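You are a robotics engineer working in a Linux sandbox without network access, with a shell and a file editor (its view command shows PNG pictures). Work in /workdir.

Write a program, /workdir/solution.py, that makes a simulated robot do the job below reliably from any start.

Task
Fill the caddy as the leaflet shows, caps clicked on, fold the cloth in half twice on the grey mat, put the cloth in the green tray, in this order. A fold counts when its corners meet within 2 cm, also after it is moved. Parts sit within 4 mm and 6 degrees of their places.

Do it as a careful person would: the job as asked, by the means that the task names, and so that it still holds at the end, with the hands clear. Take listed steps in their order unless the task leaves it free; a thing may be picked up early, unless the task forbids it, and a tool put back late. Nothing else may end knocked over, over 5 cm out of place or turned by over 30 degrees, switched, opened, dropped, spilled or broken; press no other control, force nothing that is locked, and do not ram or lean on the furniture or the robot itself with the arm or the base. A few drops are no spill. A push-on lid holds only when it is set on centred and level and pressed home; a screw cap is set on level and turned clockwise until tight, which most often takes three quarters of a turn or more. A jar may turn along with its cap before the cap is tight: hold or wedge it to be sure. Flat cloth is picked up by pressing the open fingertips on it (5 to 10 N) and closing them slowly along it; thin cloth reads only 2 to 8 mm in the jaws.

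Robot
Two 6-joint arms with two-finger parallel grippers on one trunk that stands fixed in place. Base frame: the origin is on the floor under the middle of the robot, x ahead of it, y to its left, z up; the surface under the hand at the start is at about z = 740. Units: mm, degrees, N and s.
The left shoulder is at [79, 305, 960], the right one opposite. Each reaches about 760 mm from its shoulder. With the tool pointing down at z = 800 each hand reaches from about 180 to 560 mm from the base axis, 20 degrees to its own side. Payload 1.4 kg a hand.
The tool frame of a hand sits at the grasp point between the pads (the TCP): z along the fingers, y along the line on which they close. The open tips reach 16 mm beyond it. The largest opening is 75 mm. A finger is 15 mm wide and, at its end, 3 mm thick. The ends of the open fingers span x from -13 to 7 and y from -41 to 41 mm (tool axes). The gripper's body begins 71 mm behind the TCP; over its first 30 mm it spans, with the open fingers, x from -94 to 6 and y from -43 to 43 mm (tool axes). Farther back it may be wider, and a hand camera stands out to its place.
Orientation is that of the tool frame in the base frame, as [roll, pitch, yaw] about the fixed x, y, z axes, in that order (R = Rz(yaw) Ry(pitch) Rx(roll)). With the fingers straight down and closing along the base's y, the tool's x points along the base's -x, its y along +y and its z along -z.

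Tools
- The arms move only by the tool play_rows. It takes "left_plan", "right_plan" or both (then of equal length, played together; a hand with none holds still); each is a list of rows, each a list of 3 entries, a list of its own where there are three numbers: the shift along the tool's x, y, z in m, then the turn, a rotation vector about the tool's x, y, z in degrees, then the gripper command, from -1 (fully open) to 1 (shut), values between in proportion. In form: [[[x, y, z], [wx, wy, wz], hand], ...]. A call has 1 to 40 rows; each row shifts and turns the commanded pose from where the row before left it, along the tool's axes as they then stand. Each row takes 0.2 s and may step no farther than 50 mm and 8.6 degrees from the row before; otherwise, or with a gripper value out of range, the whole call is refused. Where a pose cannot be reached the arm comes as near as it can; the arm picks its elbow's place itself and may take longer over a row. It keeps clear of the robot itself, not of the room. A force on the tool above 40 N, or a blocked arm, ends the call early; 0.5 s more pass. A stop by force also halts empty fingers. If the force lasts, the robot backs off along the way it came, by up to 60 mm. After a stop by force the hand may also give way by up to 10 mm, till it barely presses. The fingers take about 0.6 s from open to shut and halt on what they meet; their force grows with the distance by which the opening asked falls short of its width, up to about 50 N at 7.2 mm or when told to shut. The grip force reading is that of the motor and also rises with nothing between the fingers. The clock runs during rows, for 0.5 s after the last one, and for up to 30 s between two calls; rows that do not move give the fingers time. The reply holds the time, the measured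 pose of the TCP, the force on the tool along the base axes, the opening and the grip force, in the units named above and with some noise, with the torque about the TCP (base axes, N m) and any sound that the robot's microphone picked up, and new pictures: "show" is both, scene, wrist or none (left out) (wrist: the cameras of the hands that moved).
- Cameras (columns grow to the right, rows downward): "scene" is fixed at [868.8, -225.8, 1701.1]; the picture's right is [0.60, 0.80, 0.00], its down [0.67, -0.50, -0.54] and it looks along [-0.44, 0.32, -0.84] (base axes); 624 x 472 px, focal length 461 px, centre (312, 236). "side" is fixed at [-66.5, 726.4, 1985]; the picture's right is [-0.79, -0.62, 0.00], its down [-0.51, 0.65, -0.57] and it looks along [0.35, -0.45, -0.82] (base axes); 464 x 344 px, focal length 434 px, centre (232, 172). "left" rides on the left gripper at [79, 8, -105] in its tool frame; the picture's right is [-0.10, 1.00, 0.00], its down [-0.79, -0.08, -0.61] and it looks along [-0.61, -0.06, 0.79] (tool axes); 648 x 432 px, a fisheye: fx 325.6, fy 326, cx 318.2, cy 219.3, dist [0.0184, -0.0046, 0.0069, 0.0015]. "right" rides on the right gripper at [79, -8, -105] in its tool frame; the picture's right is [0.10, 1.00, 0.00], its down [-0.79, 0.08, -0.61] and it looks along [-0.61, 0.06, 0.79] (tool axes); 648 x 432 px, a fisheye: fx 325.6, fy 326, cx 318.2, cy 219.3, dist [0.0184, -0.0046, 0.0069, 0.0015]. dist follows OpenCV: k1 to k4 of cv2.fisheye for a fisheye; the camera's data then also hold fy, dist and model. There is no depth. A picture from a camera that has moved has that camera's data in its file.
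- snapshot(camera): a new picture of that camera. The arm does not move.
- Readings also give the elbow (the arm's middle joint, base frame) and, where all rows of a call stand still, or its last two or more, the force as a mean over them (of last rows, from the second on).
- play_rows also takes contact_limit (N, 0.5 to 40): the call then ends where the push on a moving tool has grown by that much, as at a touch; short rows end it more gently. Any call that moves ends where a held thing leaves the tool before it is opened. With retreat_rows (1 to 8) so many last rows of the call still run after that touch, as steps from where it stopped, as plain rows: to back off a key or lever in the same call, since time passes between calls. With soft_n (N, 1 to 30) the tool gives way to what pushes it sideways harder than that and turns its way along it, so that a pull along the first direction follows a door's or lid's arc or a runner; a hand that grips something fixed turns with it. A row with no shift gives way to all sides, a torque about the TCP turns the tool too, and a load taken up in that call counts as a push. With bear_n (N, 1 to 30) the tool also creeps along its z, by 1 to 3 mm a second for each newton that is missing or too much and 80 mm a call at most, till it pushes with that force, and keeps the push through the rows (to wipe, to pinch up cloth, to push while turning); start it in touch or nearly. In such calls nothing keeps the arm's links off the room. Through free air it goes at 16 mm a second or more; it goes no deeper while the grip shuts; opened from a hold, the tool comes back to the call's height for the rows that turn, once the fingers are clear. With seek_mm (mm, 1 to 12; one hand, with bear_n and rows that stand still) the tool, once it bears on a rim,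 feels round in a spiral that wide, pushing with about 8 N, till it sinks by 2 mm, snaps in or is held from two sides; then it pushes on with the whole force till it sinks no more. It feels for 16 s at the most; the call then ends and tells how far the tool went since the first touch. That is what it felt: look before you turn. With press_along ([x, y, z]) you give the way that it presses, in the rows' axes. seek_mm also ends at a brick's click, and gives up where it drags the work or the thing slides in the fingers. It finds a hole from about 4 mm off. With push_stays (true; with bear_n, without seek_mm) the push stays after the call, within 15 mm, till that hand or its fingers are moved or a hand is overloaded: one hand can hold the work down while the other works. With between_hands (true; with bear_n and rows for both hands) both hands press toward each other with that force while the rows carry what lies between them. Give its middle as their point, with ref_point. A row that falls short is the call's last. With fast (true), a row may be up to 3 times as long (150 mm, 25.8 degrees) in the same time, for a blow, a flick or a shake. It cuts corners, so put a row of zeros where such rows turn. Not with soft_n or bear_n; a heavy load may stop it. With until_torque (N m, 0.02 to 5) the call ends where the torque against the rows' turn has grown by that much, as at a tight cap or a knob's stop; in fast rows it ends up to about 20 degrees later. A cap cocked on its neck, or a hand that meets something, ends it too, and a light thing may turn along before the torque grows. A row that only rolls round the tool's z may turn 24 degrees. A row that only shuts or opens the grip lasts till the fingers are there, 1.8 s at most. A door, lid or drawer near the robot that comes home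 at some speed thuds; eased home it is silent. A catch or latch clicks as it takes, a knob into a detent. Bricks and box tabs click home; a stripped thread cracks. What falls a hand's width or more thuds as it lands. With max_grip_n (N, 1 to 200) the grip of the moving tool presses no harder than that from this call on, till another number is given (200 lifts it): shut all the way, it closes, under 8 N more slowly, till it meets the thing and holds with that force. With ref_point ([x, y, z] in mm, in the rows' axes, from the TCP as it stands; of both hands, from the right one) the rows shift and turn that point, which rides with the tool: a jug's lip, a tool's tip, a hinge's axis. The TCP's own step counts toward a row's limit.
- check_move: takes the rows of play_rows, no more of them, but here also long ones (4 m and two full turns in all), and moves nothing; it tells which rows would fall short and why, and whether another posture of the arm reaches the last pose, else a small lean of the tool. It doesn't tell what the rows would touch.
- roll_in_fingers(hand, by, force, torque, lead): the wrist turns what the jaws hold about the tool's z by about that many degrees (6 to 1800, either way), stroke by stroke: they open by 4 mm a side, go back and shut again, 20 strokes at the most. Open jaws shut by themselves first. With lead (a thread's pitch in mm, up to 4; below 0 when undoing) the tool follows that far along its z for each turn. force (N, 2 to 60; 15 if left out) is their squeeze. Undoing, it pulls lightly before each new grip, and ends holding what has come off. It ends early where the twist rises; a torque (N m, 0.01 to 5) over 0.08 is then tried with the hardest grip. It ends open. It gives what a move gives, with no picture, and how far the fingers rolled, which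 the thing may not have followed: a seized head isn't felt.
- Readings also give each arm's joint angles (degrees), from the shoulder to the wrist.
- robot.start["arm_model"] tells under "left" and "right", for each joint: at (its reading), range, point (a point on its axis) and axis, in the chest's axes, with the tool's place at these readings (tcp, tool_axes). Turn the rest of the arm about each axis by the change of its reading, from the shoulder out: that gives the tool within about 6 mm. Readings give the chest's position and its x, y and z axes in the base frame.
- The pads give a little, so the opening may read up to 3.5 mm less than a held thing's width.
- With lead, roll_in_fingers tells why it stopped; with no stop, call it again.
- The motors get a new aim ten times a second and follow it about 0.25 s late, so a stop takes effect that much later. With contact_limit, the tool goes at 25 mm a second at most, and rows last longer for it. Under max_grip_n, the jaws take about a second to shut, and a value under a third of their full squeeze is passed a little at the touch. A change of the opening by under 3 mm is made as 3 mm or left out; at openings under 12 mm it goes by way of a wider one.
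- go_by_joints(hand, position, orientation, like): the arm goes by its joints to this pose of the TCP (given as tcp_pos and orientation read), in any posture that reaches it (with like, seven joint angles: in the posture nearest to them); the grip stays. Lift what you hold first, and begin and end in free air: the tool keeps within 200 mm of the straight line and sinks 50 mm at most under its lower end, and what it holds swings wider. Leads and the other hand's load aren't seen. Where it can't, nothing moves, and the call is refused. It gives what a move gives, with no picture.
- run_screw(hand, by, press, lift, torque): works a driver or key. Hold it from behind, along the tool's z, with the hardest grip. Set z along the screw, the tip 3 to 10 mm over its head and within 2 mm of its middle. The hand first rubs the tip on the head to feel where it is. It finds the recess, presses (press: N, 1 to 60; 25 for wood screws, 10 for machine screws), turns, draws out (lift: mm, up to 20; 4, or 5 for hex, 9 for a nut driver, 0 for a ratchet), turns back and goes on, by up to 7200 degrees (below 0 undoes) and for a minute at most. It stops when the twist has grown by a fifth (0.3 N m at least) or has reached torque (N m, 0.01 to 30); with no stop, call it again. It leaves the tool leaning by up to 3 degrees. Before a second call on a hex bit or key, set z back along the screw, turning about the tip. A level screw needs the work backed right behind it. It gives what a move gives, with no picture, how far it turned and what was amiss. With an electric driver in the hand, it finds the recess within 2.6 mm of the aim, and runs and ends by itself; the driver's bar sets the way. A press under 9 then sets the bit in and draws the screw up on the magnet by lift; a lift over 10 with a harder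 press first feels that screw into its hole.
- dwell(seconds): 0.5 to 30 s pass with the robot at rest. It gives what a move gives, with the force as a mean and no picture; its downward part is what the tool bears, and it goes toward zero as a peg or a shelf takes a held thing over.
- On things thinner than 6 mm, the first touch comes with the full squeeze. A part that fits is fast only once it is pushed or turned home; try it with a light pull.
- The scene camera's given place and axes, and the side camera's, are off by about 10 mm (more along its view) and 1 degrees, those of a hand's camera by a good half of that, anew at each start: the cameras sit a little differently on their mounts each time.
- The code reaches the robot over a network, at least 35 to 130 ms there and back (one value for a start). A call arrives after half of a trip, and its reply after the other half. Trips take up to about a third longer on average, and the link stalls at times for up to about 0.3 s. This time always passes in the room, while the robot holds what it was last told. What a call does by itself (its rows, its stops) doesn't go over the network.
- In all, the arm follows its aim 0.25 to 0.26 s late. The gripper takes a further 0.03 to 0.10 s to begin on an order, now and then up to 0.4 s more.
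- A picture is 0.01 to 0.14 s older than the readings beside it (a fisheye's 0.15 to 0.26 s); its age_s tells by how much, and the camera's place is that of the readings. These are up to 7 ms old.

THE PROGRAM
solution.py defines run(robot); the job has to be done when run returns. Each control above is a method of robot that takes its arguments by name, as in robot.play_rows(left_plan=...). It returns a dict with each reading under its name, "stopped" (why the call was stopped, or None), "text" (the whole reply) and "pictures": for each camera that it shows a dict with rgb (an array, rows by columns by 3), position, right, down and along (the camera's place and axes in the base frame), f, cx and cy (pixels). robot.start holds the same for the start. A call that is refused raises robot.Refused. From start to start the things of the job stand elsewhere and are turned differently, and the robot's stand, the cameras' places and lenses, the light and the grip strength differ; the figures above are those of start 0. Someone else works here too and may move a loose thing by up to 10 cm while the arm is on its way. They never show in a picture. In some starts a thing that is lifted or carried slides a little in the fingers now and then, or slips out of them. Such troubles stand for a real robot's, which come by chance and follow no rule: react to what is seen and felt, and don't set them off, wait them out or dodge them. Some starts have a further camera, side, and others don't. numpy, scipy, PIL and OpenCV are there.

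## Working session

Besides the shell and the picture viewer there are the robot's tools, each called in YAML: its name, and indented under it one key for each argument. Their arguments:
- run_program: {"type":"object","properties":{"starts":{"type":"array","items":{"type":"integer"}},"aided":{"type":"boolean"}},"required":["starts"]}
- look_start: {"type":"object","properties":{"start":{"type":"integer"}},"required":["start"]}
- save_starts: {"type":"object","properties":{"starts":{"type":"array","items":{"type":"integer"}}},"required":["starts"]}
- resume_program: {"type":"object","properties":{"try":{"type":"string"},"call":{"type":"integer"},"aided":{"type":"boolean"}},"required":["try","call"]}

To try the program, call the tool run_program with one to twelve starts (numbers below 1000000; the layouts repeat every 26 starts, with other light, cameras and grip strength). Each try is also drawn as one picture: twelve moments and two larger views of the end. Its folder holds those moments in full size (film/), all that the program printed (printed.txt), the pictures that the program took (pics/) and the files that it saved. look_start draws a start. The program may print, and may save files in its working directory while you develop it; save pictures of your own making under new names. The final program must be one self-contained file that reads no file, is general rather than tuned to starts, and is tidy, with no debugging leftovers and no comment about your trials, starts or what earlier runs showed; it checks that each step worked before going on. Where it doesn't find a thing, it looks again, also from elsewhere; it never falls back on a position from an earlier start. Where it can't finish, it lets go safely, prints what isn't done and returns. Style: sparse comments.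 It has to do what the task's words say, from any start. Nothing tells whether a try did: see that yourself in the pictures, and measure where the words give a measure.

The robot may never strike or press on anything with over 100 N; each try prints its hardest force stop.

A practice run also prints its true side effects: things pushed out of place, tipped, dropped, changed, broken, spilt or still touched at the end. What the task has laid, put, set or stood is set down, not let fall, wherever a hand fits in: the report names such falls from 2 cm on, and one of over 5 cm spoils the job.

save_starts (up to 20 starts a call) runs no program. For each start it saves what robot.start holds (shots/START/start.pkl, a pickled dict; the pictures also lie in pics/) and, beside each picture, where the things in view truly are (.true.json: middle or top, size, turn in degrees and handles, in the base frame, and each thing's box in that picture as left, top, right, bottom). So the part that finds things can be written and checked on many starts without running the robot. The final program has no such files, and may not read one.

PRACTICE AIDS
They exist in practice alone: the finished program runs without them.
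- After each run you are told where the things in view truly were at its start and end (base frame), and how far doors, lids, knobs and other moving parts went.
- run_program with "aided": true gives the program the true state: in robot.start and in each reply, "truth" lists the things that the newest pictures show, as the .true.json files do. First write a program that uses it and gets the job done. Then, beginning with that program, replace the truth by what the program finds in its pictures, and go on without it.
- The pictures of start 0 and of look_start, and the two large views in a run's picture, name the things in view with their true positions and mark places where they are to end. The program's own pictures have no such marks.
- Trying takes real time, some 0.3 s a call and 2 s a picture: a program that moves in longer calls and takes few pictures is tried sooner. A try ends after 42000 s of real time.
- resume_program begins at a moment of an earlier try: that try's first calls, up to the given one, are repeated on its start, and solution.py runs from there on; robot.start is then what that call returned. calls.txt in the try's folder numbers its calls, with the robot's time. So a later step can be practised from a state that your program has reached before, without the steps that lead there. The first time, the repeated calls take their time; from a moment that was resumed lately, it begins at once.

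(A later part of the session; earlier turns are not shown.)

```bash
cd /workdir && for f in g_motion l_pinch m_cloth; do cp src/$f.py dev/old15_$f.txt; done
cat > /tmp/e.py <<'E'
from ed import *
sub('src/g_motion.py', """            raise Stuck('a pose is out of reach')
        sizes""", """            raise Stuck('a pose is out of reach')
        orders = {arm: np.clip(o, Q_LOW + .3, Q_HIGH - .3) for arm, o in orders.items()}
        sizes""")
sub('src/l_pinch.py', "twists=(0,), apart=True, skip=()):", "twists=(0,), apart=True, skip=(), lean=0.):")
sub('src/l_pinch.py', "cost = leaned ** 2 +", "cost = (leaned - lean) ** 2 +")
sub('src/l_pinch.py', """        goal = self.tip(arm) + shift
        for _ in range(3):
            miss = level(goal - self.tip(arm), 0)
            if norm(miss) > 2.5:
                self.play({arm: arm.order + np.outer([.33, .67, 1], self.sideways(arm, miss))})
        self.relax(arm)
""", """        self.drag({arm: self.tip(arm) + shift})
        self.relax(arm)
""")
sub('src/l_pinch.py', """    def pat(self,""", '''    def drag(self, goals):
        """Slides fingertips that bear on the cloth."""
        for _ in range(3):
            misses = {arm: level(goal - self.tip(arm), 0) for arm, goal in goals.items()}
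            orders = {arm: arm.order + np.outer([.33, .67, 1], self.sideways(arm, miss)) for arm, miss in misses.items() if norm(miss) > 2.5}
            if orders:
                self.play(orders)

    def pat(self,''')
sub('src/m_cloth.py', "def holding(self, arm, spot, way, pitch=0., also=()):", "def holding(self, arm, spot, way, pitch=0., also=(), lean=0.):")
sub('src/m_cloth.py', "range(-40, 41, 10), apart=False)", "range(-40, 41, 10), apart=False, lean=lean)")
block('src/m_cloth.py', "    def unroll(", "    def take_corners", '''    def unroll(self, hinges, layers):
        """Sets the held pleats down, each at a spot and facing a way; the front finger lets go, and the rear one combs them out.

        Rubbing the tip back and forth bends its crease the other way, so that it stays flat."""
        low, wide = 5 + 2 * layers, 42
        combs = {arm: norm(self.insets[arm]) - K('comb', 12) for arm in hinges}
        tools = {arm: self.holding(arm, spot + low * UP, way, also=[(combs[arm] + wide / 2) * way], lean=K('lean', 9)) for arm, (spot, way) in hinges.items()}
        rears = {arm: TIP - [0, np.copysign(wide / 2, tools[arm].R[:, 1] @ way), 0] for arm, (_, way) in hinges.items()}

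        def poses(*vias):
            return {arm: [(tools[arm] * Pose(TIP - rears[arm])).shifted(on * combs[arm] * way + up * UP) for on, up in vias] for arm, (_, way) in hinges.items()}

        self.carry({arm: [tool] for arm, tool in tools.items()}, free=False)
        for arm, tool in tools.items():
            self.settle(arm, (tool * Pose(TIP)).p, TIP, 1.5, 2)
        self.tell('laid%.0f' % slant(tool)); self.rear('laid', hinges)  # dev
        self.carry(poses((0, 0)), 6, wide)
        self.rear('open', hinges)  # dev
        self.carry(poses((1, 1), (1, 1 - low)), 5, free=False)
        self.play({arm: np.linspace(arm.order, self.bearing_on(arm, -K('iron', 1.5) * UP, rears[arm]), 4)[1:] for arm in hinges})
        self.rear('iron', hinges)  # dev
        starts = {arm: self.tip(arm) for arm in hinges}
        for back in (K('rub', 9), 0):
            self.drag({arm: starts[arm] - back * way for arm, (_, way) in hinges.items()})
            self.rear('rub%d' % back, hinges, back)  # dev
        self.carry(poses((1, 12), (1, 38)), 12, free=False)
        self.rear('up', hinges, True)  # dev

''')
sub('src/m_cloth.py', ", max(map(norm, self.insets.values())), 1)", ", 1)")
sub('src/m_cloth.py', "        inset = level(arm.grasp - corner, 0)\n", "        inset = self.insets[arm] = level(arm.grasp - corner, 0)\n")
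sub('src/m_cloth.py', "unit(across + ahead))}, norm(inset), 2)", "unit(across + ahead))}, 2)")
sub('src/m_cloth.py', "(3, 0) if arm is self.left else (2, 1)", "(3, 0) if norm(C[3] - corner) < 100 else (2, 1)")
E
python3 /tmp/e.py 2>&1 || (PYTHONPATH=. python3 /tmp/e.py); cat dev/cdbg.py dev/cgo.py; cat ed.py
```

```text
def _corners(self):
    T = self.robot.truth
    if 'cloth' not in T or 'grey mat' not in T: return None
    m = T['grey mat']['top']; C = (self.mat * flat(m[0], m[1], MAT).inv()).carry(np.array(T['cloth']['own_corners'], float))
    if not hasattr(self, 'c0'): self.c0 = int(np.argmax(C[:, 1] - C[:, 0]))
    return np.roll(C, -self.c0, 0)[::-1 if hasattr(self, 'flipped') else 1]
def _tell(self, tag, seen=None, view=None):
    C = _corners(self); s = ''
    if view is not None: cv2.imwrite('v_%03d_%s.jpg' % (self.robot.n, tag.replace(' ', '-')), view.rgb[..., ::-1])
    if C is None: return log(tag, self.robot.n, seen)
    f = lambda c: '%4.0f,%4.0f,%3.0f|' % tuple(c @ getattr(self, 'turned', np.eye(3))); t = self.robot.truth['cloth']
    if seen is not None: s = 'err ' + ' '.join('%.1f,%.1f' % tuple((p - C[norm(C - p).argmin()])[:2]) for p in np.atleast_2d(seen))
    elif view is not None and tag[:3] in ('nea', 'far', 'end'): s = 'UNSEEN'
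    two = norm(C[0] - C[1]) < 150
    log('%-12s %3d c3 %s' % (tag, self.robot.n, f(self.mat.inv().carry(C[3:])[0])), f(C[0] - C[2 if two else 3]), *((f(C[1] - C[2]), f(C[3] - C[2]), 'SPREAD %.0f xy %.0f' % (max(norm(p - q) for p, q in combinations(C, 2)), max(norm((p - q)[:2]) for p, q in combinations(C, 2)))) if two else (f(C[1] - C[2]), '%.0f %.0f' % (norm(C[0] - C[1]), norm(C[2] - C[3])))),
        'top %.0f' % (t['top_z'] - MAT), '%.1f %.1f' % (self.left.opening, self.right.opening), s)
def _fingers(self, arm, way):
    T = arm.tool(); f = T.carry(fingertip(T.R) + np.array([[0, 1, 0], [0, -1, 0]]) * arm.opening / 2); f = f[np.argsort(f @ way)]
    if arm.opening > 15: self._f0 = f
    else: log('     pinch', arm.side, 'tilt %.0f z %.1f %.1f -> %.1f inner slid %.1f opening %.1f' % (np.degrees(np.arccos(-T.R[2, 2])), *(self._f0[:, 2] - MAT), f[0, 2] - MAT, (f[1] - self._f0[1]) @ way, arm.opening))
Motion.tell, Motion.fingers, Motion.corners = _tell, _fingers, _corners
_K = {}
def K(name, default): return _K.get(name, default)
def pick_variant():
    V = eval(open('/workdir/tmp/variants').read()); k = 0
    while True:
        try: os.mkdir('/workdir/tmp/lock/%d' % k); break
        except FileExistsError: k += 1
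    _K.update(V[k % len(V)]); log('VARIANT', _K)

def _say(self, tag, arm, corner, way):
    C = _corners(self)
    if C is None: return
    F = np.array([way, np.cross(UP, way), UP]); C = (C[[2, 1, 0, 3] if norm(C[0] - C[1]) < 150 else [3, 0]] - corner) @ F.T
    T = arm.tool(); f = T.carry(fingertip(T.R) + np.array([[0, 1, 0], [0, -1, 0]]) * arm.opening / 2); f = (f[np.argsort(f @ way)] - corner) @ F.T
    log('.%-6s' % tag, '%.0f %.0f %.1f %.1f #' % (*f[0], f[1, 2]), '|'.join('%.0f %.0f %.0f' % tuple(c) for c in C), arm.opening)
Motion.say = _say
def _trial(b):
    arm = b.right; corner, edges = b.stack; depth = K('depth', 42); way = -unit(sum(edges)); b.shot('x'); C = b.corners(); corner = level(C[2])
    say = lambda tag: (cv2.imwrite('v_%03d_%s.jpg' % (b.robot.n, tag), b.look(arm).rgb[..., ::-1]), b.say(tag, arm, corner, way))
    out = 5 - min((C - corner) @ way); arm.facing = -1
    tool = b.astride(arm, corner, way, -1, depth, 4, out)
    b.hover(arm, tool, depth + out); say('before'); b.scoop(arm, tool, way, 4)
    b.carry({arm: [arm.tool().shifted(22 * UP + 5 * way), b.holding(arm, level(arm.grasp + 15 * way, MAT + 50), way)]}, 12); say('up')
    if b.corners()[:, 2].min() < MAT + 25: raise Stuck('missed')
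    spot = level(arm.grasp + 280 * way)
    b.carry({arm: [b.holding(arm, spot - back * way + up * UP, way) for back, up in [(245, 125), (190, 230), (170, 200), (130, 160), (80, 105), (35, 45), (15, 22)]]}, 12)
    b.unroll({arm: (spot, way)}, depth, 4, 3); corner = spot; say('free')
Folder.trial = _trial
def run(robot):
    robot = Rec(robot); t0 = time.time(); S = os.getcwd().split('start')[-1].split('_')[0]; f = '/workdir/tmp/cal/%s.pkl' % S
    try:
        pick_variant(); THICK.update(K('thick', {})); PRESS.update(K('press', {}))
        if robot.start['clock'] > 1: b = restore(Folder, robot); b.__dict__.setdefault('snaps', 0)
        elif os.path.exists(f):
            b = Folder.__new__(Folder); b.__dict__.update(undump(f, robot)); b.__dict__.setdefault('snaps', 0)
            for a in b.arms: a.lead[:] = 0; a.grip = -1.; a.read(robot.start); a.order = a.q.copy()
            b.park(b.right); b.park(b.left)
        else: b = Folder(robot); b.calibrate(); dump(b.__dict__, f)
        if not b.things:
            b.furnish()
            if b.bottle.pose.p[1] < b.mat.p[1] + 275: b.find(b.caddy); b.place(b.bottle); b.park(b.left); b.park(b.right); log('CLEARED')
        b.fixtures[0] = box(-2000, 2000, -2000, 2000, 0, TABLE + 22); stage = getattr(b, 'stage', 0)
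        for k, name in enumerate(K('steps', ['fold_once', 'fold_again', 'stow'])):
            if k < stage: continue
            getattr(b, name)(); b.park(b.left); b.park(b.right); b.shot(name); b.tell(name.upper()); b.stage = k + 1; checkpoint(b, name.replace('_', '-'))
    except Stuck as e: log('STUCK', e)
    except Exception: print(traceback.format_exc()[-300:]); log(traceback.format_exc())
    print('calls', robot.n, 'real %.0f' % (time.time() - t0))
def sub(f,a,b):
    f='/workdir/'+f;s=open(f).read();assert s.count(a)==1,(f,a,s.count(a));open(f,'w').write(s.replace(a,b))
def block(f,start,end,new):
    f='/workdir/'+f;s=open(f).read();i=s.index(start);j=s.index(end,i) if end else len(s);open(f,'w').write(s[:i]+new+s[j:])
```

```bash
cd /workdir && cat >> dev/cdbg.py <<'E'
def _rear(self, tag, hinges, picture=False):
    for arm, (spot, way) in hinges.items():
        if picture: cv2.imwrite('v_%03d_%s-%s.jpg' % (self.robot.n, tag, arm.side), self.look(arm).rgb[..., ::-1])
        C = _corners(self)
        if C is None: return
        lo, hi = (2, 3) if len(hinges) == 1 else (3, 0) if arm is self.left else (2, 1)
        F = np.array([way, np.cross(UP, way), UP]); f = arm.tool().carry(TIP + np.array([[0, 1, 0], [0, -1, 0]]) * arm.opening / 2); f = f[np.argmin(f @ way)]
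        a, c = F @ (f - level(C[lo])), F @ (C[hi] - level(C[lo]))
        log('@c%d %s f%.0f,%.0f t%.0f,%.0f' % (hi, tag, a[0], a[2], c[0], c[2]) + (' v%.0f' % c[1] if tag == 'up' else ''))
Motion.rear = _rear
E
cat > rr.py <<'E'
import sys,glob,re
for c in sys.argv[2:]:
  for d in sorted(glob.glob('runs/%s_start*'%sys.argv[1]),key=lambda d:int(d.split('start')[1])):
    t=open(d+'/out.txt',errors='ignore').read();v=re.search(r'VARIANT (.*)',t).group(1);v=re.sub(r"'steps': \[.*?\],?|[{}': ]",'',v)
    print('%2s'%d.split('start')[1],v,c,' | '.join(re.sub(r'^(laid|open|iron|rub\d+|up) ','',m) for m in re.findall(r'@%s (.*)'%c,t)))
E
./var.sh none "[dict(steps=['fold_once','fold_again'],slides=0,rub=r) for r in (9,14)]" dbg cdbg cgo && python3 t34.py "{}" "[1,18,20]" | cut -c1-300; ./var.sh none "[dict(steps=['fold_once','fold_again'],slides=0,rub=r) for r in (9,14)]" dbg cdbg cgo
```

```text
1        site [-20.   7.] rightTraceback (most recent call last):
  File "/workdir/t34.py", line 39, in <module>
    try: getattr(b, name)(); print(name[-4:], 'tilt %.0f gap %.0f' % (b.worst, b.tight), end=' | '); b.park(b.left); b.park(b.right)
         ~~~~~~~~~~~~~~~~^^
  File "<string>", line 2237, in fold_once
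  File "<string>", line 2156, in unroll
  File "<string>", line 2610, in _rear
  File "<string>", line 2559, in _corners
AttributeError: 'NoneType' object has no attribute 'truth'
```

```bash
cd /workdir && sed -i 's/    def shot(s, \*a): pass/    def shot(s, *a): pass\n    def rear(s, *a): pass/' t34.py && python3 t34.py "{}" "[1,18,20]" | sed -E 's/  +/ /g' | cut -c1-300; ./var.sh none "[dict(steps=['fold_once','fold_again'],slides=0,rub=r) for r in (9,14)]" dbg cdbg cgo
```

```text
1 site [-20. 7.] right ov4 ov2 ov4 ov2once tilt 40 gap 30 | ov8 ov3gain tilt 27 gap 30 | tray tilt 27 [-0. 0.] 6 -> -14 (-14) ov52 drape skew -29 tilt 42 ov3 ov38 ov33 ov33 tray tilt 15 [-0. 0.] -14 -> -4 (6)stow tilt 46 gap 30 | 
18 site [-20. 22.] left ov4 ov2 ov5 ov10once tilt 27 gap 30 | ov7 ov3gain tilt 52 gap 30 | tray tilt 24 [-0. -0.] -6 -> -14 (-14) ov34 drape skew -14 tilt 42 ov1 ov16 ov17 ov9 tray tilt 29 [-0. -0.] -14 -> -6 (-6)stow tilt 45 gap 30 | 
20 site [20. 22.] left ov1 ov1 ov4 ov3once tilt 27 gap 15 | ov1 ov4gain tilt 34 gap 30 | tray tilt 0 [-0. 0.] -12 -> -10 (-10) ov7 drape skew -3 tilt 39 ov1 ov18 ov17 ov8 tray tilt 0 [-0. -0.] -10 -> -12 (-12)stow tilt 45 gap 30 | 
```

run_program:
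  starts: [0,2,3,4,5,12,14,18,22,24]
  aided: true

```text
start 0: the program ran to its end; ended at 276 s after 136 calls; force stops 0; side effects: none; picture: runs/150_start0/film.png
truly, at the start (base frame, mm): marker caddy middle [598.0, 318.0, 764.0], turned 62.0 degrees; black marker middle [373.0, 447.0, 755.0], turned -90.0 degrees; blue marker middle [373.0, 535.0, 755.0], turned -90.0 degrees; red marker middle [373.0, 405.0, 755.0], turned -90.0 degrees; green marker middle [373.0, 491.0, 755.0], turned -90.0 degrees; board eraser middle [590.0, 507.0, 755.0], turned 161.0 degrees; board spray bottle middle [312.0, 299.0, 798.0], turned 27.0 degrees; black marker cap middle [473.0, 379.0, 750.0], turned 96.0 degrees; blue marker cap middle [448.0, 322.0, 750.0], turned 25.0 degrees; red marker cap middle [458.0, 271.0, 750.0], turned -10.0 degrees; green marker cap middle [359.0, 366.0, 750.0], turned -173.0 degrees; cloth middle [445.0, 37.0, 744.0], its own corners [[273.0, 169.0, 741.0], [312.0, -134.0, 743.0], [617.0, -90.0, 743.0], [580.0, 196.0, 743.0]], 99% lying open; grey mat top [484.0, 45.0, 742.0], turned -90.0 degrees; tray top [589.0, -276.0, 744.0], turned -92.0 degrees
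truly, at the end (base frame, mm): marker caddy middle [598.0, 318.0, 764.0], turned 62.0 degrees; black marker middle [373.0, 447.0, 755.0], turned -90.0 degrees; blue marker middle [373.0, 535.0, 755.0], turned -90.0 degrees; red marker middle [373.0, 405.0, 755.0], turned -90.0 degrees; green marker middle [373.0, 491.0, 755.0], turned -90.0 degrees; board eraser middle [590.0, 507.0, 755.0], turned 161.0 degrees; board spray bottle middle [643.0, 363.0, 805.0], turned -66.0 degrees; black marker cap middle [473.0, 379.0, 750.0], turned 96.0 degrees; blue marker cap middle [448.0, 322.0, 750.0], turned 25.0 degrees; red marker cap middle [458.0, 271.0, 750.0], turned -10.0 degrees; green marker cap middle [359.0, 366.0, 750.0], turned -173.0 degrees; cloth middle [412.0, -27.0, 748.0], its own corners [[480.0, -83.0, 746.0], [490.0, -89.0, 752.0], [487.0, -93.0, 743.0], [479.0, -86.0, 748.0]], 26% lying open; grey mat top [484.0, 45.0, 742.0], turned -90.0 degrees; tray top [589.0, -276.0, 744.0], turned -92.0 degrees
calls 136 real 445

start 2: the program ran to its end; ended at 354 s after 158 calls; force stops 0; side effects: none; picture: runs/150_start2/film.png
truly, at the start (base frame, mm): marker caddy middle [621.0, 293.0, 763.0], turned 115.0 degrees; black marker middle [373.0, 397.0, 755.0], turned -90.0 degrees; blue marker middle [373.0, 485.0, 755.0], turned -90.0 degrees; red marker middle [373.0, 355.0, 755.0], turned -90.0 degrees; green marker middle [373.0, 441.0, 755.0], turned -90.0 degrees; board eraser middle [516.0, 470.0, 755.0], turned 110.0 degrees; board spray bottle middle [448.0, 219.0, 798.0], turned 57.0 degrees; black marker cap middle [411.0, 278.0, 750.0], turned 159.0 degrees; blue marker cap middle [315.0, 304.0, 750.0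], turned 10.0 degrees; red marker cap middle [389.0, 217.0, 750.0], turned 65.0 degrees; green marker cap middle [287.0, 60.0, 751.0], turned -91.0 degrees; cloth middle [471.0, -35.0, 744.0], its own corners [[303.0, 101.0, 743.0], [333.0, -202.0, 743.0], [639.0, -167.0, 743.0], [611.0, 120.0, 743.0]], 99% lying open; grey mat top [484.0, -5.0, 742.0], turned -90.0 degrees; tray top [602.0, -321.0, 744.0], turned -103.0 degrees
truly, at the end (base frame, mm): marker caddy middle [621.0, 293.0, 763.0], turned 115.0 degrees; black marker middle [373.0, 397.0, 755.0], turned -90.0 degrees; blue marker middle [373.0, 485.0, 755.0], turned -90.0 degrees; red marker middle [373.0, 355.0, 755.0], turned -90.0 degrees; green marker middle [373.0, 441.0, 755.0], turned -90.0 degrees; board eraser middle [516.0, 470.0, 755.0], turned 110.0 degrees; board spray bottle middle [612.0, 357.0, 804.0], turned 53.0 degrees; black marker cap middle [411.0, 278.0, 750.0], turned 159.0 degrees; blue marker cap middle [315.0, 304.0, 750.0], turned 10.0 degrees; red marker cap middle [389.0, 217.0, 750.0], turned 65.0 degrees; green marker cap middle [286.0, 11.0, 751.0], turned 102.0 degrees; cloth middle [423.0, -75.0, 747.0], its own corners [[501.0, -124.0, 748.0], [508.0, -139.0, 743.0], [510.0, -132.0, 743.0], [498.0, -125.0, 749.0]], 28% lying open; grey mat top [484.0, -5.0, 742.0], turned -90.0 degrees; tray top [602.0, -321.0, 744.0], turned -103.0 degrees
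calls 158 real 593

start 3: the program ran to its end; ended at 225 s after 98 calls; force stops 0; side effects: none; picture: runs/150_start3/film.png
truly, at the start (base frame, mm): marker caddy middle [557.0, 248.0, 763.0], turned -171.0 degrees; black marker middle [373.0, 397.0, 755.0], turned -90.0 degrees; blue marker middle [373.0, 485.0, 755.0], turned -90.0 degrees; red marker middle [373.0, 355.0, 755.0], turned -90.0 degrees; green marker middle [373.0, 441.0, 755.0], turned -90.0 degrees; board eraser middle [669.0, 444.0, 755.0], turned 115.0 degrees; board spray bottle middle [512.0, 400.0, 798.0], turned -144.0 degrees; black marker cap middle [531.0, 483.0, 750.0], turned 92.0 degrees; blue marker cap middle [363.0, 272.0, 750.0], turned -70.0 degrees; red marker cap middle [464.0, 522.0, 750.0], turned -166.0 degrees; green marker cap middle [273.0, 469.0, 750.0], turned 80.0 degrees; cloth middle [473.0, -29.0, 744.0], its own corners [[293.0, 92.0, 743.0], [351.0, -208.0, 743.0], [652.0, -145.0, 743.0], [598.0, 139.0, 743.0]], 99% lying open; grey mat top [484.0, -5.0, 742.0], turned -90.0 degrees; tray top [680.0, -327.0, 744.0], turned -90.0 degrees
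truly, at the end (base frame, mm): marker caddy middle [557.0, 248.0, 763.0], turned -171.0 degrees; black marker middle [373.0, 397.0, 755.0], turned -90.0 degrees; blue marker middle [373.0, 485.0, 755.0], turned -90.0 degrees; red marker middle [373.0, 355.0, 755.0], turned -90.0 degrees; green marker middle [373.0, 441.0, 755.0], turned -90.0 degrees; board eraser middle [669.0, 444.0, 755.0], turned 115.0 degrees; board spray bottle middle [512.0, 400.0, 798.0], turned -144.0 degrees; black marker cap middle [531.0, 483.0, 750.0], turned 92.0 degrees; blue marker cap middle [363.0, 272.0, 750.0], turned -70.0 degrees; red marker cap middle [464.0, 522.0, 750.0], turned -166.0 degrees; green marker cap middle [273.0, 469.0, 750.0], turned 80.0 degrees; cloth middle [396.0, -84.0, 746.0], its own corners [[454.0, -155.0, 747.0], [458.0, -164.0, 753.0], [465.0, -166.0, 743.0], [454.0, -157.0, 752.0]], 28% lying open; grey mat top [484.0, -5.0, 742.0], turned -90.0 degrees; tray top [680.0, -327.0, 744.0], turned -90.0 degrees
calls 98 real 417

start 4: the program ran to its end; ended at 292 s after 134 calls; force stops 0; side effects: none; picture: runs/150_start4/film.png
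truly, at the start (base frame, mm): marker caddy middle [601.0, 348.0, 763.0], turned 131.0 degrees; black marker middle [373.0, 447.0, 755.0], turned -90.0 degrees; blue marker middle [373.0, 535.0, 755.0], turned -90.0 degrees; red marker middle [373.0, 405.0, 755.0], turned -90.0 degrees; green marker middle [373.0, 491.0, 755.0], turned -90.0 degrees; board eraser middle [580.0, 525.0, 755.0], turned 60.0 degrees; board spray bottle middle [388.0, 284.0, 798.0], turned -156.0 degrees; black marker cap middle [320.0, 331.0, 750.0], turned -85.0 degrees; blue marker cap middle [431.0, 357.0, 750.0], turned -128.0 degrees; red marker cap middle [476.0, 251.0, 751.0], turned 85.0 degrees; green marker cap middle [487.0, 554.0, 750.0], turned 136.0 degrees; cloth middle [511.0, 55.0, 744.0], its own corners [[341.0, 189.0, 743.0], [376.0, -115.0, 743.0], [681.0, -74.0, 743.0], [648.0, 213.0, 743.0]], 99% lying open; grey mat top [484.0, 45.0, 742.0], turned -90.0 degrees; tray top [662.0, -274.0, 744.0], turned -88.0 degrees
truly, at the end (base frame, mm): marker caddy middle [601.0, 348.0, 763.0], turned 131.0 degrees; black marker middle [373.0, 447.0, 755.0], turned -90.0 degrees; blue marker middle [373.0, 535.0, 755.0], turned -90.0 degrees; red marker middle [373.0, 405.0, 755.0], turned -90.0 degrees; green marker middle [373.0, 491.0, 755.0], turned -90.0 degrees; board eraser middle [580.0, 525.0, 755.0], turned 60.0 degrees; board spray bottle middle [574.0, 407.0, 804.0], turned -101.0 degrees; black marker cap middle [320.0, 331.0, 750.0], turned -85.0 degrees; blue marker cap middle [431.0, 357.0, 750.0], turned -128.0 degrees; red marker cap middle [533.0, 258.0, 750.0], turned -97.0 degrees; green marker cap middle [487.0, 554.0, 750.0], turned 136.0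 degrees; cloth middle [404.0, -27.0, 747.0], its own corners [[473.0, -98.0, 748.0], [477.0, -91.0, 748.0], [473.0, -100.0, 743.0], [459.0, -88.0, 760.0]], 26% lying open; grey mat top [484.0, 45.0, 742.0], turned -90.0 degrees; tray top [662.0, -274.0, 744.0], turned -88.0 degrees
calls 134 real 476

start 5: the program ran to its end; ended at 131 s after 55 calls; force stops 0; side effects: wb cloth is still touched; picture: runs/150_start5/film.png
truly, at the start (base frame, mm): marker caddy middle [531.0, 163.0, 764.0], turned -99.0 degrees; black marker middle [323.0, 297.0, 755.0], turned -90.0 degrees; blue marker middle [323.0, 385.0, 755.0], turned -90.0 degrees; red marker middle [323.0, 255.0, 755.0], turned -90.0 degrees; green marker middle [323.0, 341.0, 755.0], turned -90.0 degrees; board eraser middle [517.0, 336.0, 755.0], turned -20.0 degrees; board spray bottle middle [419.0, 202.0, 798.0], turned -156.0 degrees; black marker cap middle [343.0, 101.0, 751.0], turned 99.0 degrees; blue marker cap middle [231.0, 158.0, 750.0], turned -84.0 degrees; red marker cap middle [426.0, 338.0, 750.0], turned -93.0 degrees; green marker cap middle [353.0, 176.0, 750.0], turned -27.0 degrees; cloth middle [416.0, -91.0, 744.0], its own corners [[245.0, 42.0, 743.0], [282.0, -262.0, 743.0], [587.0, -219.0, 743.0], [552.0, 67.0, 746.0]], 99% lying open; grey mat top [434.0, -105.0, 742.0], turned -90.0 degrees; tray top [625.0, -400.0, 744.0], turned -85.0 degrees
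truly, at the end (base frame, mm): marker caddy middle [531.0, 163.0, 764.0], turned -99.0 degrees; black marker middle [323.0, 297.0, 755.0], turned -90.0 degrees; blue marker middle [323.0, 385.0, 755.0], turned -90.0 degrees; red marker middle [323.0, 255.0, 755.0], turned -90.0 degrees; green marker middle [323.0, 341.0, 755.0], turned -90.0 degrees; board eraser middle [517.0, 336.0, 755.0], turned -20.0 degrees; board spray bottle middle [419.0, 202.0, 798.0], turned -156.0 degrees; black marker cap middle [343.0, 101.0, 751.0], turned 99.0 degrees; blue marker cap middle [231.0, 158.0, 750.0], turned -84.0 degrees; red marker cap middle [426.0, 338.0, 750.0], turned -93.0 degrees; green marker cap middle [353.0, 176.0, 750.0], turned -27.0 degrees; cloth middle [345.0, -98.0, 747.0], its own corners [[390.0, 50.0, 778.0], [376.0, -236.0, 764.0], [420.0, -252.0, 743.0], [430.0, 56.0, 743.0]], 52% lying open; grey mat top [434.0, -105.0, 742.0], turned -90.0 degrees; tray top [625.0, -400.0, 744.0], turned -85.0 degrees; green tray middle [625.0, -400.0, 755.0], turned -85.0 degrees; leaflet middle [754.0, 142.0, 873.0], turned -86.0 degrees
calls 55 real 284

start 12: the program ran to its end; ended at 369 s after 202 calls; force stops 0; side effects: none; picture: runs/150_start12/film.png
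truly, at the start (base frame, mm): marker caddy middle [571.0, 362.0, 763.0], turned -6.0 degrees; black marker middle [423.0, 497.0, 755.0], turned -90.0 degrees; blue marker middle [423.0, 585.0, 755.0], turned -90.0 degrees; red marker middle [423.0, 455.0, 755.0], turned -90.0 degrees; green marker middle [423.0, 541.0, 755.0], turned -90.0 degrees; board eraser middle [563.0, 501.0, 755.0], turned -7.0 degrees; board spray bottle middle [325.0, 233.0, 798.0], turned 72.0 degrees; black marker cap middle [327.0, 352.0, 750.0], turned 163.0 degrees; blue marker cap middle [429.0, 307.0, 750.0], turned -158.0 degrees; red marker cap middle [325.0, 452.0, 750.0], turned -124.0 degrees; green marker cap middle [723.0, 469.0, 750.0], turned -174.0 degrees; cloth middle [534.0, 95.0, 744.0], its own corners [[363.0, 227.0, 743.0], [400.0, -76.0, 743.0], [705.0, -32.0, 743.0], [670.0, 253.0, 743.0]], 99% lying open; grey mat top [534.0, 95.0, 742.0], turned -90.0 degrees; tray top [695.0, -223.0, 744.0], turned -107.0 degrees
truly, at the end (base frame, mm): marker caddy middle [571.0, 362.0, 763.0], turned -6.0 degrees; black marker middle [423.0, 497.0, 755.0], turned -90.0 degrees; blue marker middle [423.0, 585.0, 755.0], turned -90.0 degrees; red marker middle [423.0, 455.0, 755.0], turned -90.0 degrees; green marker middle [423.0, 541.0, 755.0], turned -90.0 degrees; board eraser middle [563.0, 501.0, 755.0], turned -7.0 degrees; board spray bottle middle [628.0, 336.0, 804.0], turned 20.0 degrees; black marker cap middle [327.0, 352.0, 750.0], turned 163.0 degrees; blue marker cap middle [429.0, 307.0, 750.0], turned -158.0 degrees; red marker cap middle [325.0, 452.0, 750.0], turned -124.0 degrees; green marker cap middle [723.0, 469.0, 750.0], turned -174.0 degrees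; cloth middle [459.0, 10.0, 745.0], its own corners [[525.0, -59.0, 749.0], [530.0, -60.0, 748.0], [532.0, -63.0, 743.0], [524.0, -59.0, 750.0]], 28% lying open; grey mat top [534.0, 95.0, 742.0], turned -90.0 degrees; tray top [695.0, -223.0, 744.0], turned -107.0 degrees
calls 202 real 545

start 14: the program ran to its end; ended at 231 s after 97 calls; force stops 0; side effects: none; picture: runs/150_start14/film.png
truly, at the start (base frame, mm): marker caddy middle [522.0, 297.0, 763.0], turned -86.0 degrees; black marker middle [373.0, 347.0, 755.0], turned -90.0 degrees; blue marker middle [373.0, 435.0, 755.0], turned -90.0 degrees; red marker middle [373.0, 305.0, 755.0], turned -90.0 degrees; green marker middle [373.0, 391.0, 755.0], turned -90.0 degrees; board eraser middle [652.0, 215.0, 755.0], turned -85.0 degrees; board spray bottle middle [535.0, 440.0, 798.0], turned 80.0 degrees; black marker cap middle [367.0, 246.0, 750.0], turned -37.0 degrees; blue marker cap middle [290.0, 194.0, 750.0], turned 41.0 degrees; red marker cap middle [377.0, 160.0, 750.0], turned 153.0 degrees; green marker cap middle [428.0, 218.0, 750.0], turned -153.0 degrees; cloth middle [520.0, -78.0, 744.0], its own corners [[362.0, 70.0, 743.0], [370.0, -235.0, 743.0], [678.0, -221.0, 743.0], [671.0, 67.0, 743.0]], 99% lying open; grey mat top [484.0, -55.0, 742.0], turned -90.0 degrees; tray top [715.0, -398.0, 744.0], turned -92.0 degrees
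truly, at the end (base frame, mm): marker caddy middle [522.0, 297.0, 763.0], turned -86.0 degrees; black marker middle [373.0, 347.0, 755.0], turned -90.0 degrees; blue marker middle [373.0, 435.0, 755.0], turned -90.0 degrees; red marker middle [373.0, 305.0, 755.0], turned -90.0 degrees; green marker middle [373.0, 391.0, 755.0], turned -90.0 degrees; board eraser middle [652.0, 215.0, 755.0], turned -85.0 degrees; board spray bottle middle [535.0, 440.0, 798.0], turned 80.0 degrees; black marker cap middle [367.0, 246.0, 750.0], turned -37.0 degrees; blue marker cap middle [290.0, 194.0, 750.0], turned 41.0 degrees; red marker cap middle [377.0, 160.0, 750.0], turned 153.0 degrees; green marker cap middle [428.0, 218.0, 750.0], turned -153.0 degrees; cloth middle [401.0, -102.0, 747.0], its own corners [[461.0, -175.0, 747.0], [466.0, -183.0, 753.0], [468.0, -185.0, 743.0], [456.0, -167.0, 751.0]], 27% lying open; grey mat top [484.0, -55.0, 742.0], turned -90.0 degrees; tray top [715.0, -398.0, 744.0], turned -92.0 degrees
calls 97 real 439

start 18: the program ran to its end; ended at 304 s after 143 calls; force stops 0; side effects: none; picture: runs/150_start18/film.png
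truly, at the start (base frame, mm): marker caddy middle [691.0, 256.0, 763.0], turned 2.0 degrees; black marker middle [473.0, 397.0, 755.0], turned -90.0 degrees; blue marker middle [473.0, 485.0, 755.0], turned -90.0 degrees; red marker middle [473.0, 355.0, 755.0], turned -90.0 degrees; green marker middle [473.0, 441.0, 755.0], turned -90.0 degrees; board eraser middle [718.0, 420.0, 755.0], turned 51.0 degrees; board spray bottle middle [516.0, 222.0, 798.0], turned 91.0 degrees; black marker cap middle [392.0, 222.0, 750.0], turned -145.0 degrees; blue marker cap middle [440.0, 222.0, 750.0], turned -79.0 degrees; red marker cap middle [358.0, 466.0, 750.0], turned -42.0 degrees; green marker cap middle [533.0, 302.0, 750.0], turned -52.0 degrees; cloth middle [584.0, -5.0, 744.0], its own corners [[413.0, 127.0, 743.0], [450.0, -176.0, 743.0], [755.0, -132.0, 743.0], [720.0, 153.0, 743.0]], 99% lying open; grey mat top [584.0, -5.0, 742.0], turned -90.0 degrees; tray top [759.0, -339.0, 744.0], turned -96.0 degrees
truly, at the end (base frame, mm): marker caddy middle [691.0, 256.0, 763.0], turned 2.0 degrees; black marker middle [473.0, 397.0, 755.0], turned -90.0 degrees; blue marker middle [473.0, 485.0, 755.0], turned -90.0 degrees; red marker middle [473.0, 355.0, 755.0], turned -90.0 degrees; green marker middle [473.0, 441.0, 755.0], turned -90.0 degrees; board eraser middle [718.0, 420.0, 755.0], turned 51.0 degrees; board spray bottle middle [754.0, 237.0, 804.0], turned 90.0 degrees; black marker cap middle [392.0, 222.0, 750.0], turned -145.0 degrees; blue marker cap middle [440.0, 222.0, 750.0], turned -79.0 degrees; red marker cap middle [358.0, 466.0, 750.0], turned -42.0 degrees; green marker cap middle [533.0, 302.0, 750.0], turned -52.0 degrees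; cloth middle [483.0, -81.0, 746.0], its own corners [[553.0, -152.0, 747.0], [544.0, -159.0, 747.0], [550.0, -154.0, 743.0], [539.0, -146.0, 760.0]], 27% lying open; grey mat top [584.0, -5.0, 742.0], turned -90.0 degrees; tray top [759.0, -339.0, 744.0], turned -96.0 degrees
calls 143 real 474

start 22: the program ran to its end; ended at 185 s after 83 calls; force stops 0; side effects: none; picture: runs/150_start22/film.png
truly, at the start (base frame, mm): marker caddy middle [589.0, 200.0, 763.0], turned -90.0 degrees; black marker middle [423.0, 297.0, 755.0], turned -90.0 degrees; blue marker middle [423.0, 385.0, 755.0], turned -90.0 degrees; red marker middle [423.0, 255.0, 755.0], turned -90.0 degrees; green marker middle [423.0, 341.0, 755.0], turned -90.0 degrees; board eraser middle [595.0, 369.0, 755.0], turned -155.0 degrees; board spray bottle middle [480.0, 180.0, 798.0], turned -35.0 degrees; black marker cap middle [350.0, 95.0, 750.0], turned 29.0 degrees; blue marker cap middle [322.0, 309.0, 750.0], turned 0.0 degrees; red marker cap middle [674.0, 239.0, 750.0], turned 13.0 degrees; green marker cap middle [475.0, 123.0, 750.0], turned -176.0 degrees; cloth middle [582.0, -85.0, 744.0], its own corners [[408.0, 44.0, 743.0], [451.0, -259.0, 743.0], [755.0, -209.0, 741.0], [715.0, 77.0, 743.0]], 99% lying open; grey mat top [534.0, -105.0, 742.0], turned -90.0 degrees; tray top [609.0, -443.0, 744.0], turned -91.0 degrees
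truly, at the end (base frame, mm): marker caddy middle [589.0, 200.0, 763.0], turned -90.0 degrees; black marker middle [423.0, 297.0, 755.0], turned -90.0 degrees; blue marker middle [423.0, 385.0, 755.0], turned -90.0 degrees; red marker middle [423.0, 255.0, 755.0], turned -90.0 degrees; green marker middle [423.0, 341.0, 755.0], turned -90.0 degrees; board eraser middle [595.0, 369.0, 755.0], turned -155.0 degrees; board spray bottle middle [480.0, 180.0, 798.0], turned -35.0 degrees; black marker cap middle [350.0, 95.0, 750.0], turned 29.0 degrees; blue marker cap middle [322.0, 309.0, 750.0], turned 0.0 degrees; red marker cap middle [674.0, 239.0, 750.0], turned 13.0 degrees; green marker cap middle [475.0, 123.0, 750.0], turned -176.0 degrees; cloth middle [434.0, -109.0, 744.0], its own corners [[507.0, 36.0, 753.0], [491.0, -258.0, 754.0], [496.0, -266.0, 743.0], [505.0, 36.0, 750.0]], 51% lying open; grey mat top [534.0, -105.0, 742.0], turned -90.0 degrees; tray top [609.0, -443.0, 744.0], turned -91.0 degrees; leaflet middle [848.0, 187.0, 873.0], turned -80.0 degrees
calls 83 real 339

start 24: the program ran to its end; ended at 281 s after 140 calls; force stops 0; side effects: none; picture: runs/150_start24/film.png
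truly, at the start (base frame, mm): marker caddy middle [494.0, 211.0, 763.0], turned -103.0 degrees; black marker middle [323.0, 297.0, 755.0], turned -90.0 degrees; blue marker middle [323.0, 385.0, 755.0], turned -90.0 degrees; red marker middle [323.0, 255.0, 755.0], turned -90.0 degrees; green marker middle [323.0, 341.0, 755.0], turned -90.0 degrees; board eraser middle [544.0, 371.0, 755.0], turned -23.0 degrees; board spray bottle middle [612.0, 156.0, 798.0], turned 4.0 degrees; black marker cap middle [314.0, 115.0, 750.0], turned 28.0 degrees; blue marker cap middle [235.0, 128.0, 750.0], turned -21.0 degrees; red marker cap middle [294.0, 151.0, 750.0], turned -113.0 degrees; green marker cap middle [276.0, 432.0, 750.0], turned -65.0 degrees; cloth middle [481.0, -129.0, 744.0], its own corners [[315.0, 10.0, 743.0], [340.0, -294.0, 743.0], [647.0, -263.0, 741.0], [623.0, 24.0, 743.0]], 99% lying open; grey mat top [434.0, -105.0, 742.0], turned -90.0 degrees; tray top [644.0, -424.0, 744.0], turned -105.0 degrees
truly, at the end (base frame, mm): marker caddy middle [494.0, 211.0, 763.0], turned -103.0 degrees; black marker middle [323.0, 297.0, 755.0], turned -90.0 degrees; blue marker middle [323.0, 385.0, 755.0], turned -90.0 degrees; red marker middle [323.0, 255.0, 755.0], turned -90.0 degrees; green marker middle [323.0, 341.0, 755.0], turned -90.0 degrees; board eraser middle [544.0, 371.0, 755.0], turned -23.0 degrees; board spray bottle middle [460.0, 158.0, 804.0], turned -122.0 degrees; black marker cap middle [314.0, 115.0, 750.0], turned 28.0 degrees; blue marker cap middle [235.0, 128.0, 750.0], turned -21.0 degrees; red marker cap middle [294.0, 151.0, 750.0], turned -113.0 degrees; green marker cap middle [276.0, 432.0, 750.0], turned -65.0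 degrees; cloth middle [372.0, -178.0, 751.0], its own corners [[412.0, -249.0, 747.0], [430.0, -242.0, 752.0], [437.0, -252.0, 743.0], [419.0, -246.0, 763.0]], 25% lying open; grey mat top [434.0, -105.0, 742.0], turned -90.0 degrees; tray top [644.0, -424.0, 744.0], turned -105.0 degrees
calls 140 real 481
```

```bash
cd /workdir && python3 rr.py 150 c1 c3 c0; tail -4 runs/150_start5/out.txt | cut -c1-200;  tail -5 runs/150_start22/out.txt | cut -c1-200; tail -3 runs/150_start5/text.txt | cut -c1-300
```

```text
 0 slides0,rub14 c1 f-35,7 t-33,6 | f-33,7 t-21,15 | f-9,3 t-6,1 | f-24,4 t-21,1 | f-11,4 t-10,1 | f-8,44 t-8,11 v3
 2 slides0,rub9 c1 f-32,8 t-35,24 | f-30,9 t-9,3 | f-4,2 t-8,0 | f-7,2 t-9,1 | f-2,2 t-8,1 | f-3,43 t-4,1 v-11
 3 slides0,rub9 c1 f-31,8 t-33,9 | f-30,7 t-19,14 | f-7,3 t-4,1 | f-14,3 t-12,1 | f-10,2 t-11,1 | f-8,44 t-9,10 v-6
 4 slides0,rub9 c1 f-28,7 t-28,6 | f-26,7 t-14,14 | f-7,3 t-1,1 | f-18,3 t-13,2 | f-7,3 t-3,1 | f-8,42 t-3,10 v-2
 5 slides0,rub14 c1 
12 slides0,rub9 c1 f-29,7 t-29,7 | f-27,8 t-16,15 | f-4,3 t-3,1 | f-17,2 t-18,2 | f-6,1 t-14,4 | f-8,50 t-14,7 v-0
14 slides0,rub14 c1 f-29,6 t-29,6 | f-28,6 t-17,15 | f-4,2 t-2,1 | f-17,3 t-15,1 | f-4,2 t-5,1 | f-4,43 t-7,11 v-2
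18 slides0,rub14 c1 f-32,7 t-31,7 | f-32,6 t-19,14 | f-8,3 t-5,1 | f-20,3 t-15,2 | f-11,3 t-12,2 | f-9,43 t-8,9 v-8
22 slides0,rub9 c1 f-32,5 t-32,5 | f-29,8 t-23,13 | f-7,3 t-4,1 | f-15,3 t-14,1 | f-9,3 t-9,1 | f-8,44 t-10,11 v-4
24 slides0,rub14 c1 f-34,7 t-33,6 | f-32,8 t-23,14 | f-10,3 t-7,2 | f-24,3 t-22,1 | f-12,3 t-8,2 | f-11,46 t-9,12 v3
 0 slides0,rub14 c3 f-30,11 t-31,18 | f-36,7 t-22,11 | f-15,6 t-12,3 | f-27,5 t-26,4 | f-15,5 t-12,3 | f-15,25 t-11,6 v-0
 2 slides0,rub9 c3 f-31,11 t-31,12 | f-33,8 t-22,10 | f-7,5 t-11,2 | f-15,5 t-18,3 | f-9,5 t-14,3 | f-10,43 t-14,7 v-0
 3 slides0,rub9 c3 f-36,10 t-35,9 | f-38,8 t-38,17 | f-11,5 t-9,3 | f-20,6 t-20,3 | f-11,3 t-15,2 | f-12,47 t-14,10 v-3
 4 slides0,rub9 c3 f-36,12 t-35,11 | f-36,6 t-29,16 | f-13,4 t-11,15 | f-19,4 t-13,14 | f-17,4 t-14,14 | f-12,35 t-18,18 v-2
 5 slides0,rub14 c3 
12 slides0,rub9 c3 f-37,11 t-38,14 | f-40,8 t-26,10 | f-14,7 t-6,3 | f-24,6 t-14,4 | f-15,6 t-9,3 | f-16,26 t-8,8 v-3
14 slides0,rub14 c3 f-34,10 t-35,10 | f-36,10 t-23,19 | f-10,5 t-20,8 | f-25,5 t-35,8 | f-11,5 t-21,8 | f-11,48 t-21,9 v3
18 slides0,rub14 c3 f-35,12 t-35,10 | f-35,10 t-34,15 | f-10,8 t-1,10 | f-23,8 t-13,10 | f-11,7 t-3,10 | f-15,44 t-13,18 v-3
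22 slides0,rub9 c3 
24 slides0,rub14 c3 f-41,13 t-42,12 | f-40,7 t-40,16 | f-13,5 t-14,14 | f-26,5 t-20,14 | f-16,4 t-16,13 | f-11,41 t-16,21 v-9
 0 slides0,rub14 c0 f-38,6 t-41,32 | f-37,8 t-11,24 | f-10,3 t0,1 | f-18,3 t-8,1 | f-8,3 t1,1 | f-8,44 t-2,3 v2
 2 slides0,rub9 c0 f-45,7 t-45,12 | f-45,5 t-13,3 | f-11,2 t-14,2 | f-15,2 t-16,2 | f-12,2 t-16,2 | f-9,44 t-13,3 v-4
 3 slides0,rub9 c0 f-30,7 t-32,12 | f-28,8 t-15,18 | f-10,3 t-10,1 | f-16,3 t-16,1 | f-13,3 t-16,1 | f-10,45 t-12,13 v-4
 4 slides0,rub9 c0 f-29,6 t-29,11 | f-28,8 t-13,16 | f-8,2 t-8,1 | f-17,2 t-16,1 | f-9,2 t-9,1 | f-9,43 t-8,3 v-4
 5 slides0,rub14 c0 
12 slides0,rub9 c0 f-33,7 t-33,10 | f-30,8 t-14,16 | f-9,3 t-9,1 | f-17,3 t-16,1 | f-13,3 t-14,1 | f-11,43 t-11,3 v-2
14 slides0,rub14 c0 f-30,6 t-31,9 | f-28,7 t-15,18 | f-11,3 t-8,1 | f-26,3 t-23,2 | f-13,2 t-10,1 | f-12,42 t-10,4 v-3
18 slides0,rub14 c0 f-29,7 t-29,10 | f-28,7 t-14,17 | f-10,3 t-10,1 | f-24,3 t-22,1 | f-10,3 t-10,1 | f-10,29 t-10,5 v-7
22 slides0,rub9 c0 f-30,9 t-32,12 | f-29,9 t-16,17 | f-8,3 t-11,1 | f-13,2 t-14,2 | f-10,3 t-13,1 | f-9,38 t-9,3 v-4
24 slides0,rub14 c0 f-33,8 t-35,21 | f-30,6 t-8,15 | f-8,2 t-2,1 | f-16,3 t-5,2 | f-5,2 t3,1 | f-8,42 t-1,2 v3
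far left      53 c3   -4, 161,  1|  -84,  -2, 75|  -89,  18, 59| 289 308 top 81 1.6 2.3 err 0.8,0.2
far right     54 c3   -4, 161,  1|  -84,  -2, 75|  -89,  18, 59| 289 308 top 81 1.6 2.3 err 1.9,0.7
  at [ -3. 161.] [ -12. -146.]
STUCK the cloth is out of reach
     pinch right tilt 28 z -0.7 2.4 -> 2.0 inner slid -0.8 opening 2.0
raised        77 c3  -36, 133, 13|  -57,  -5, 33|   -5,   8, 11| 287 294 top 53 41.7 2.0 
   blue 1.00 21
end right     83 c3  -29, 141,  8|    2,   0,  3|   -5,   8, 11| 294 302 top 14 41.7 51.9 err 8.8,0.4
STUCK a straight move is out of reach
53 play_rows {'left_plan': 1, 'show': 'wrist'} 128.7 None []
54 play_rows {'right_plan': 1, 'show': 'wrist'} 129.5 None []
55 play_rows {'left_plan': 6, 'right_plan': 6} 131.4 None []
```

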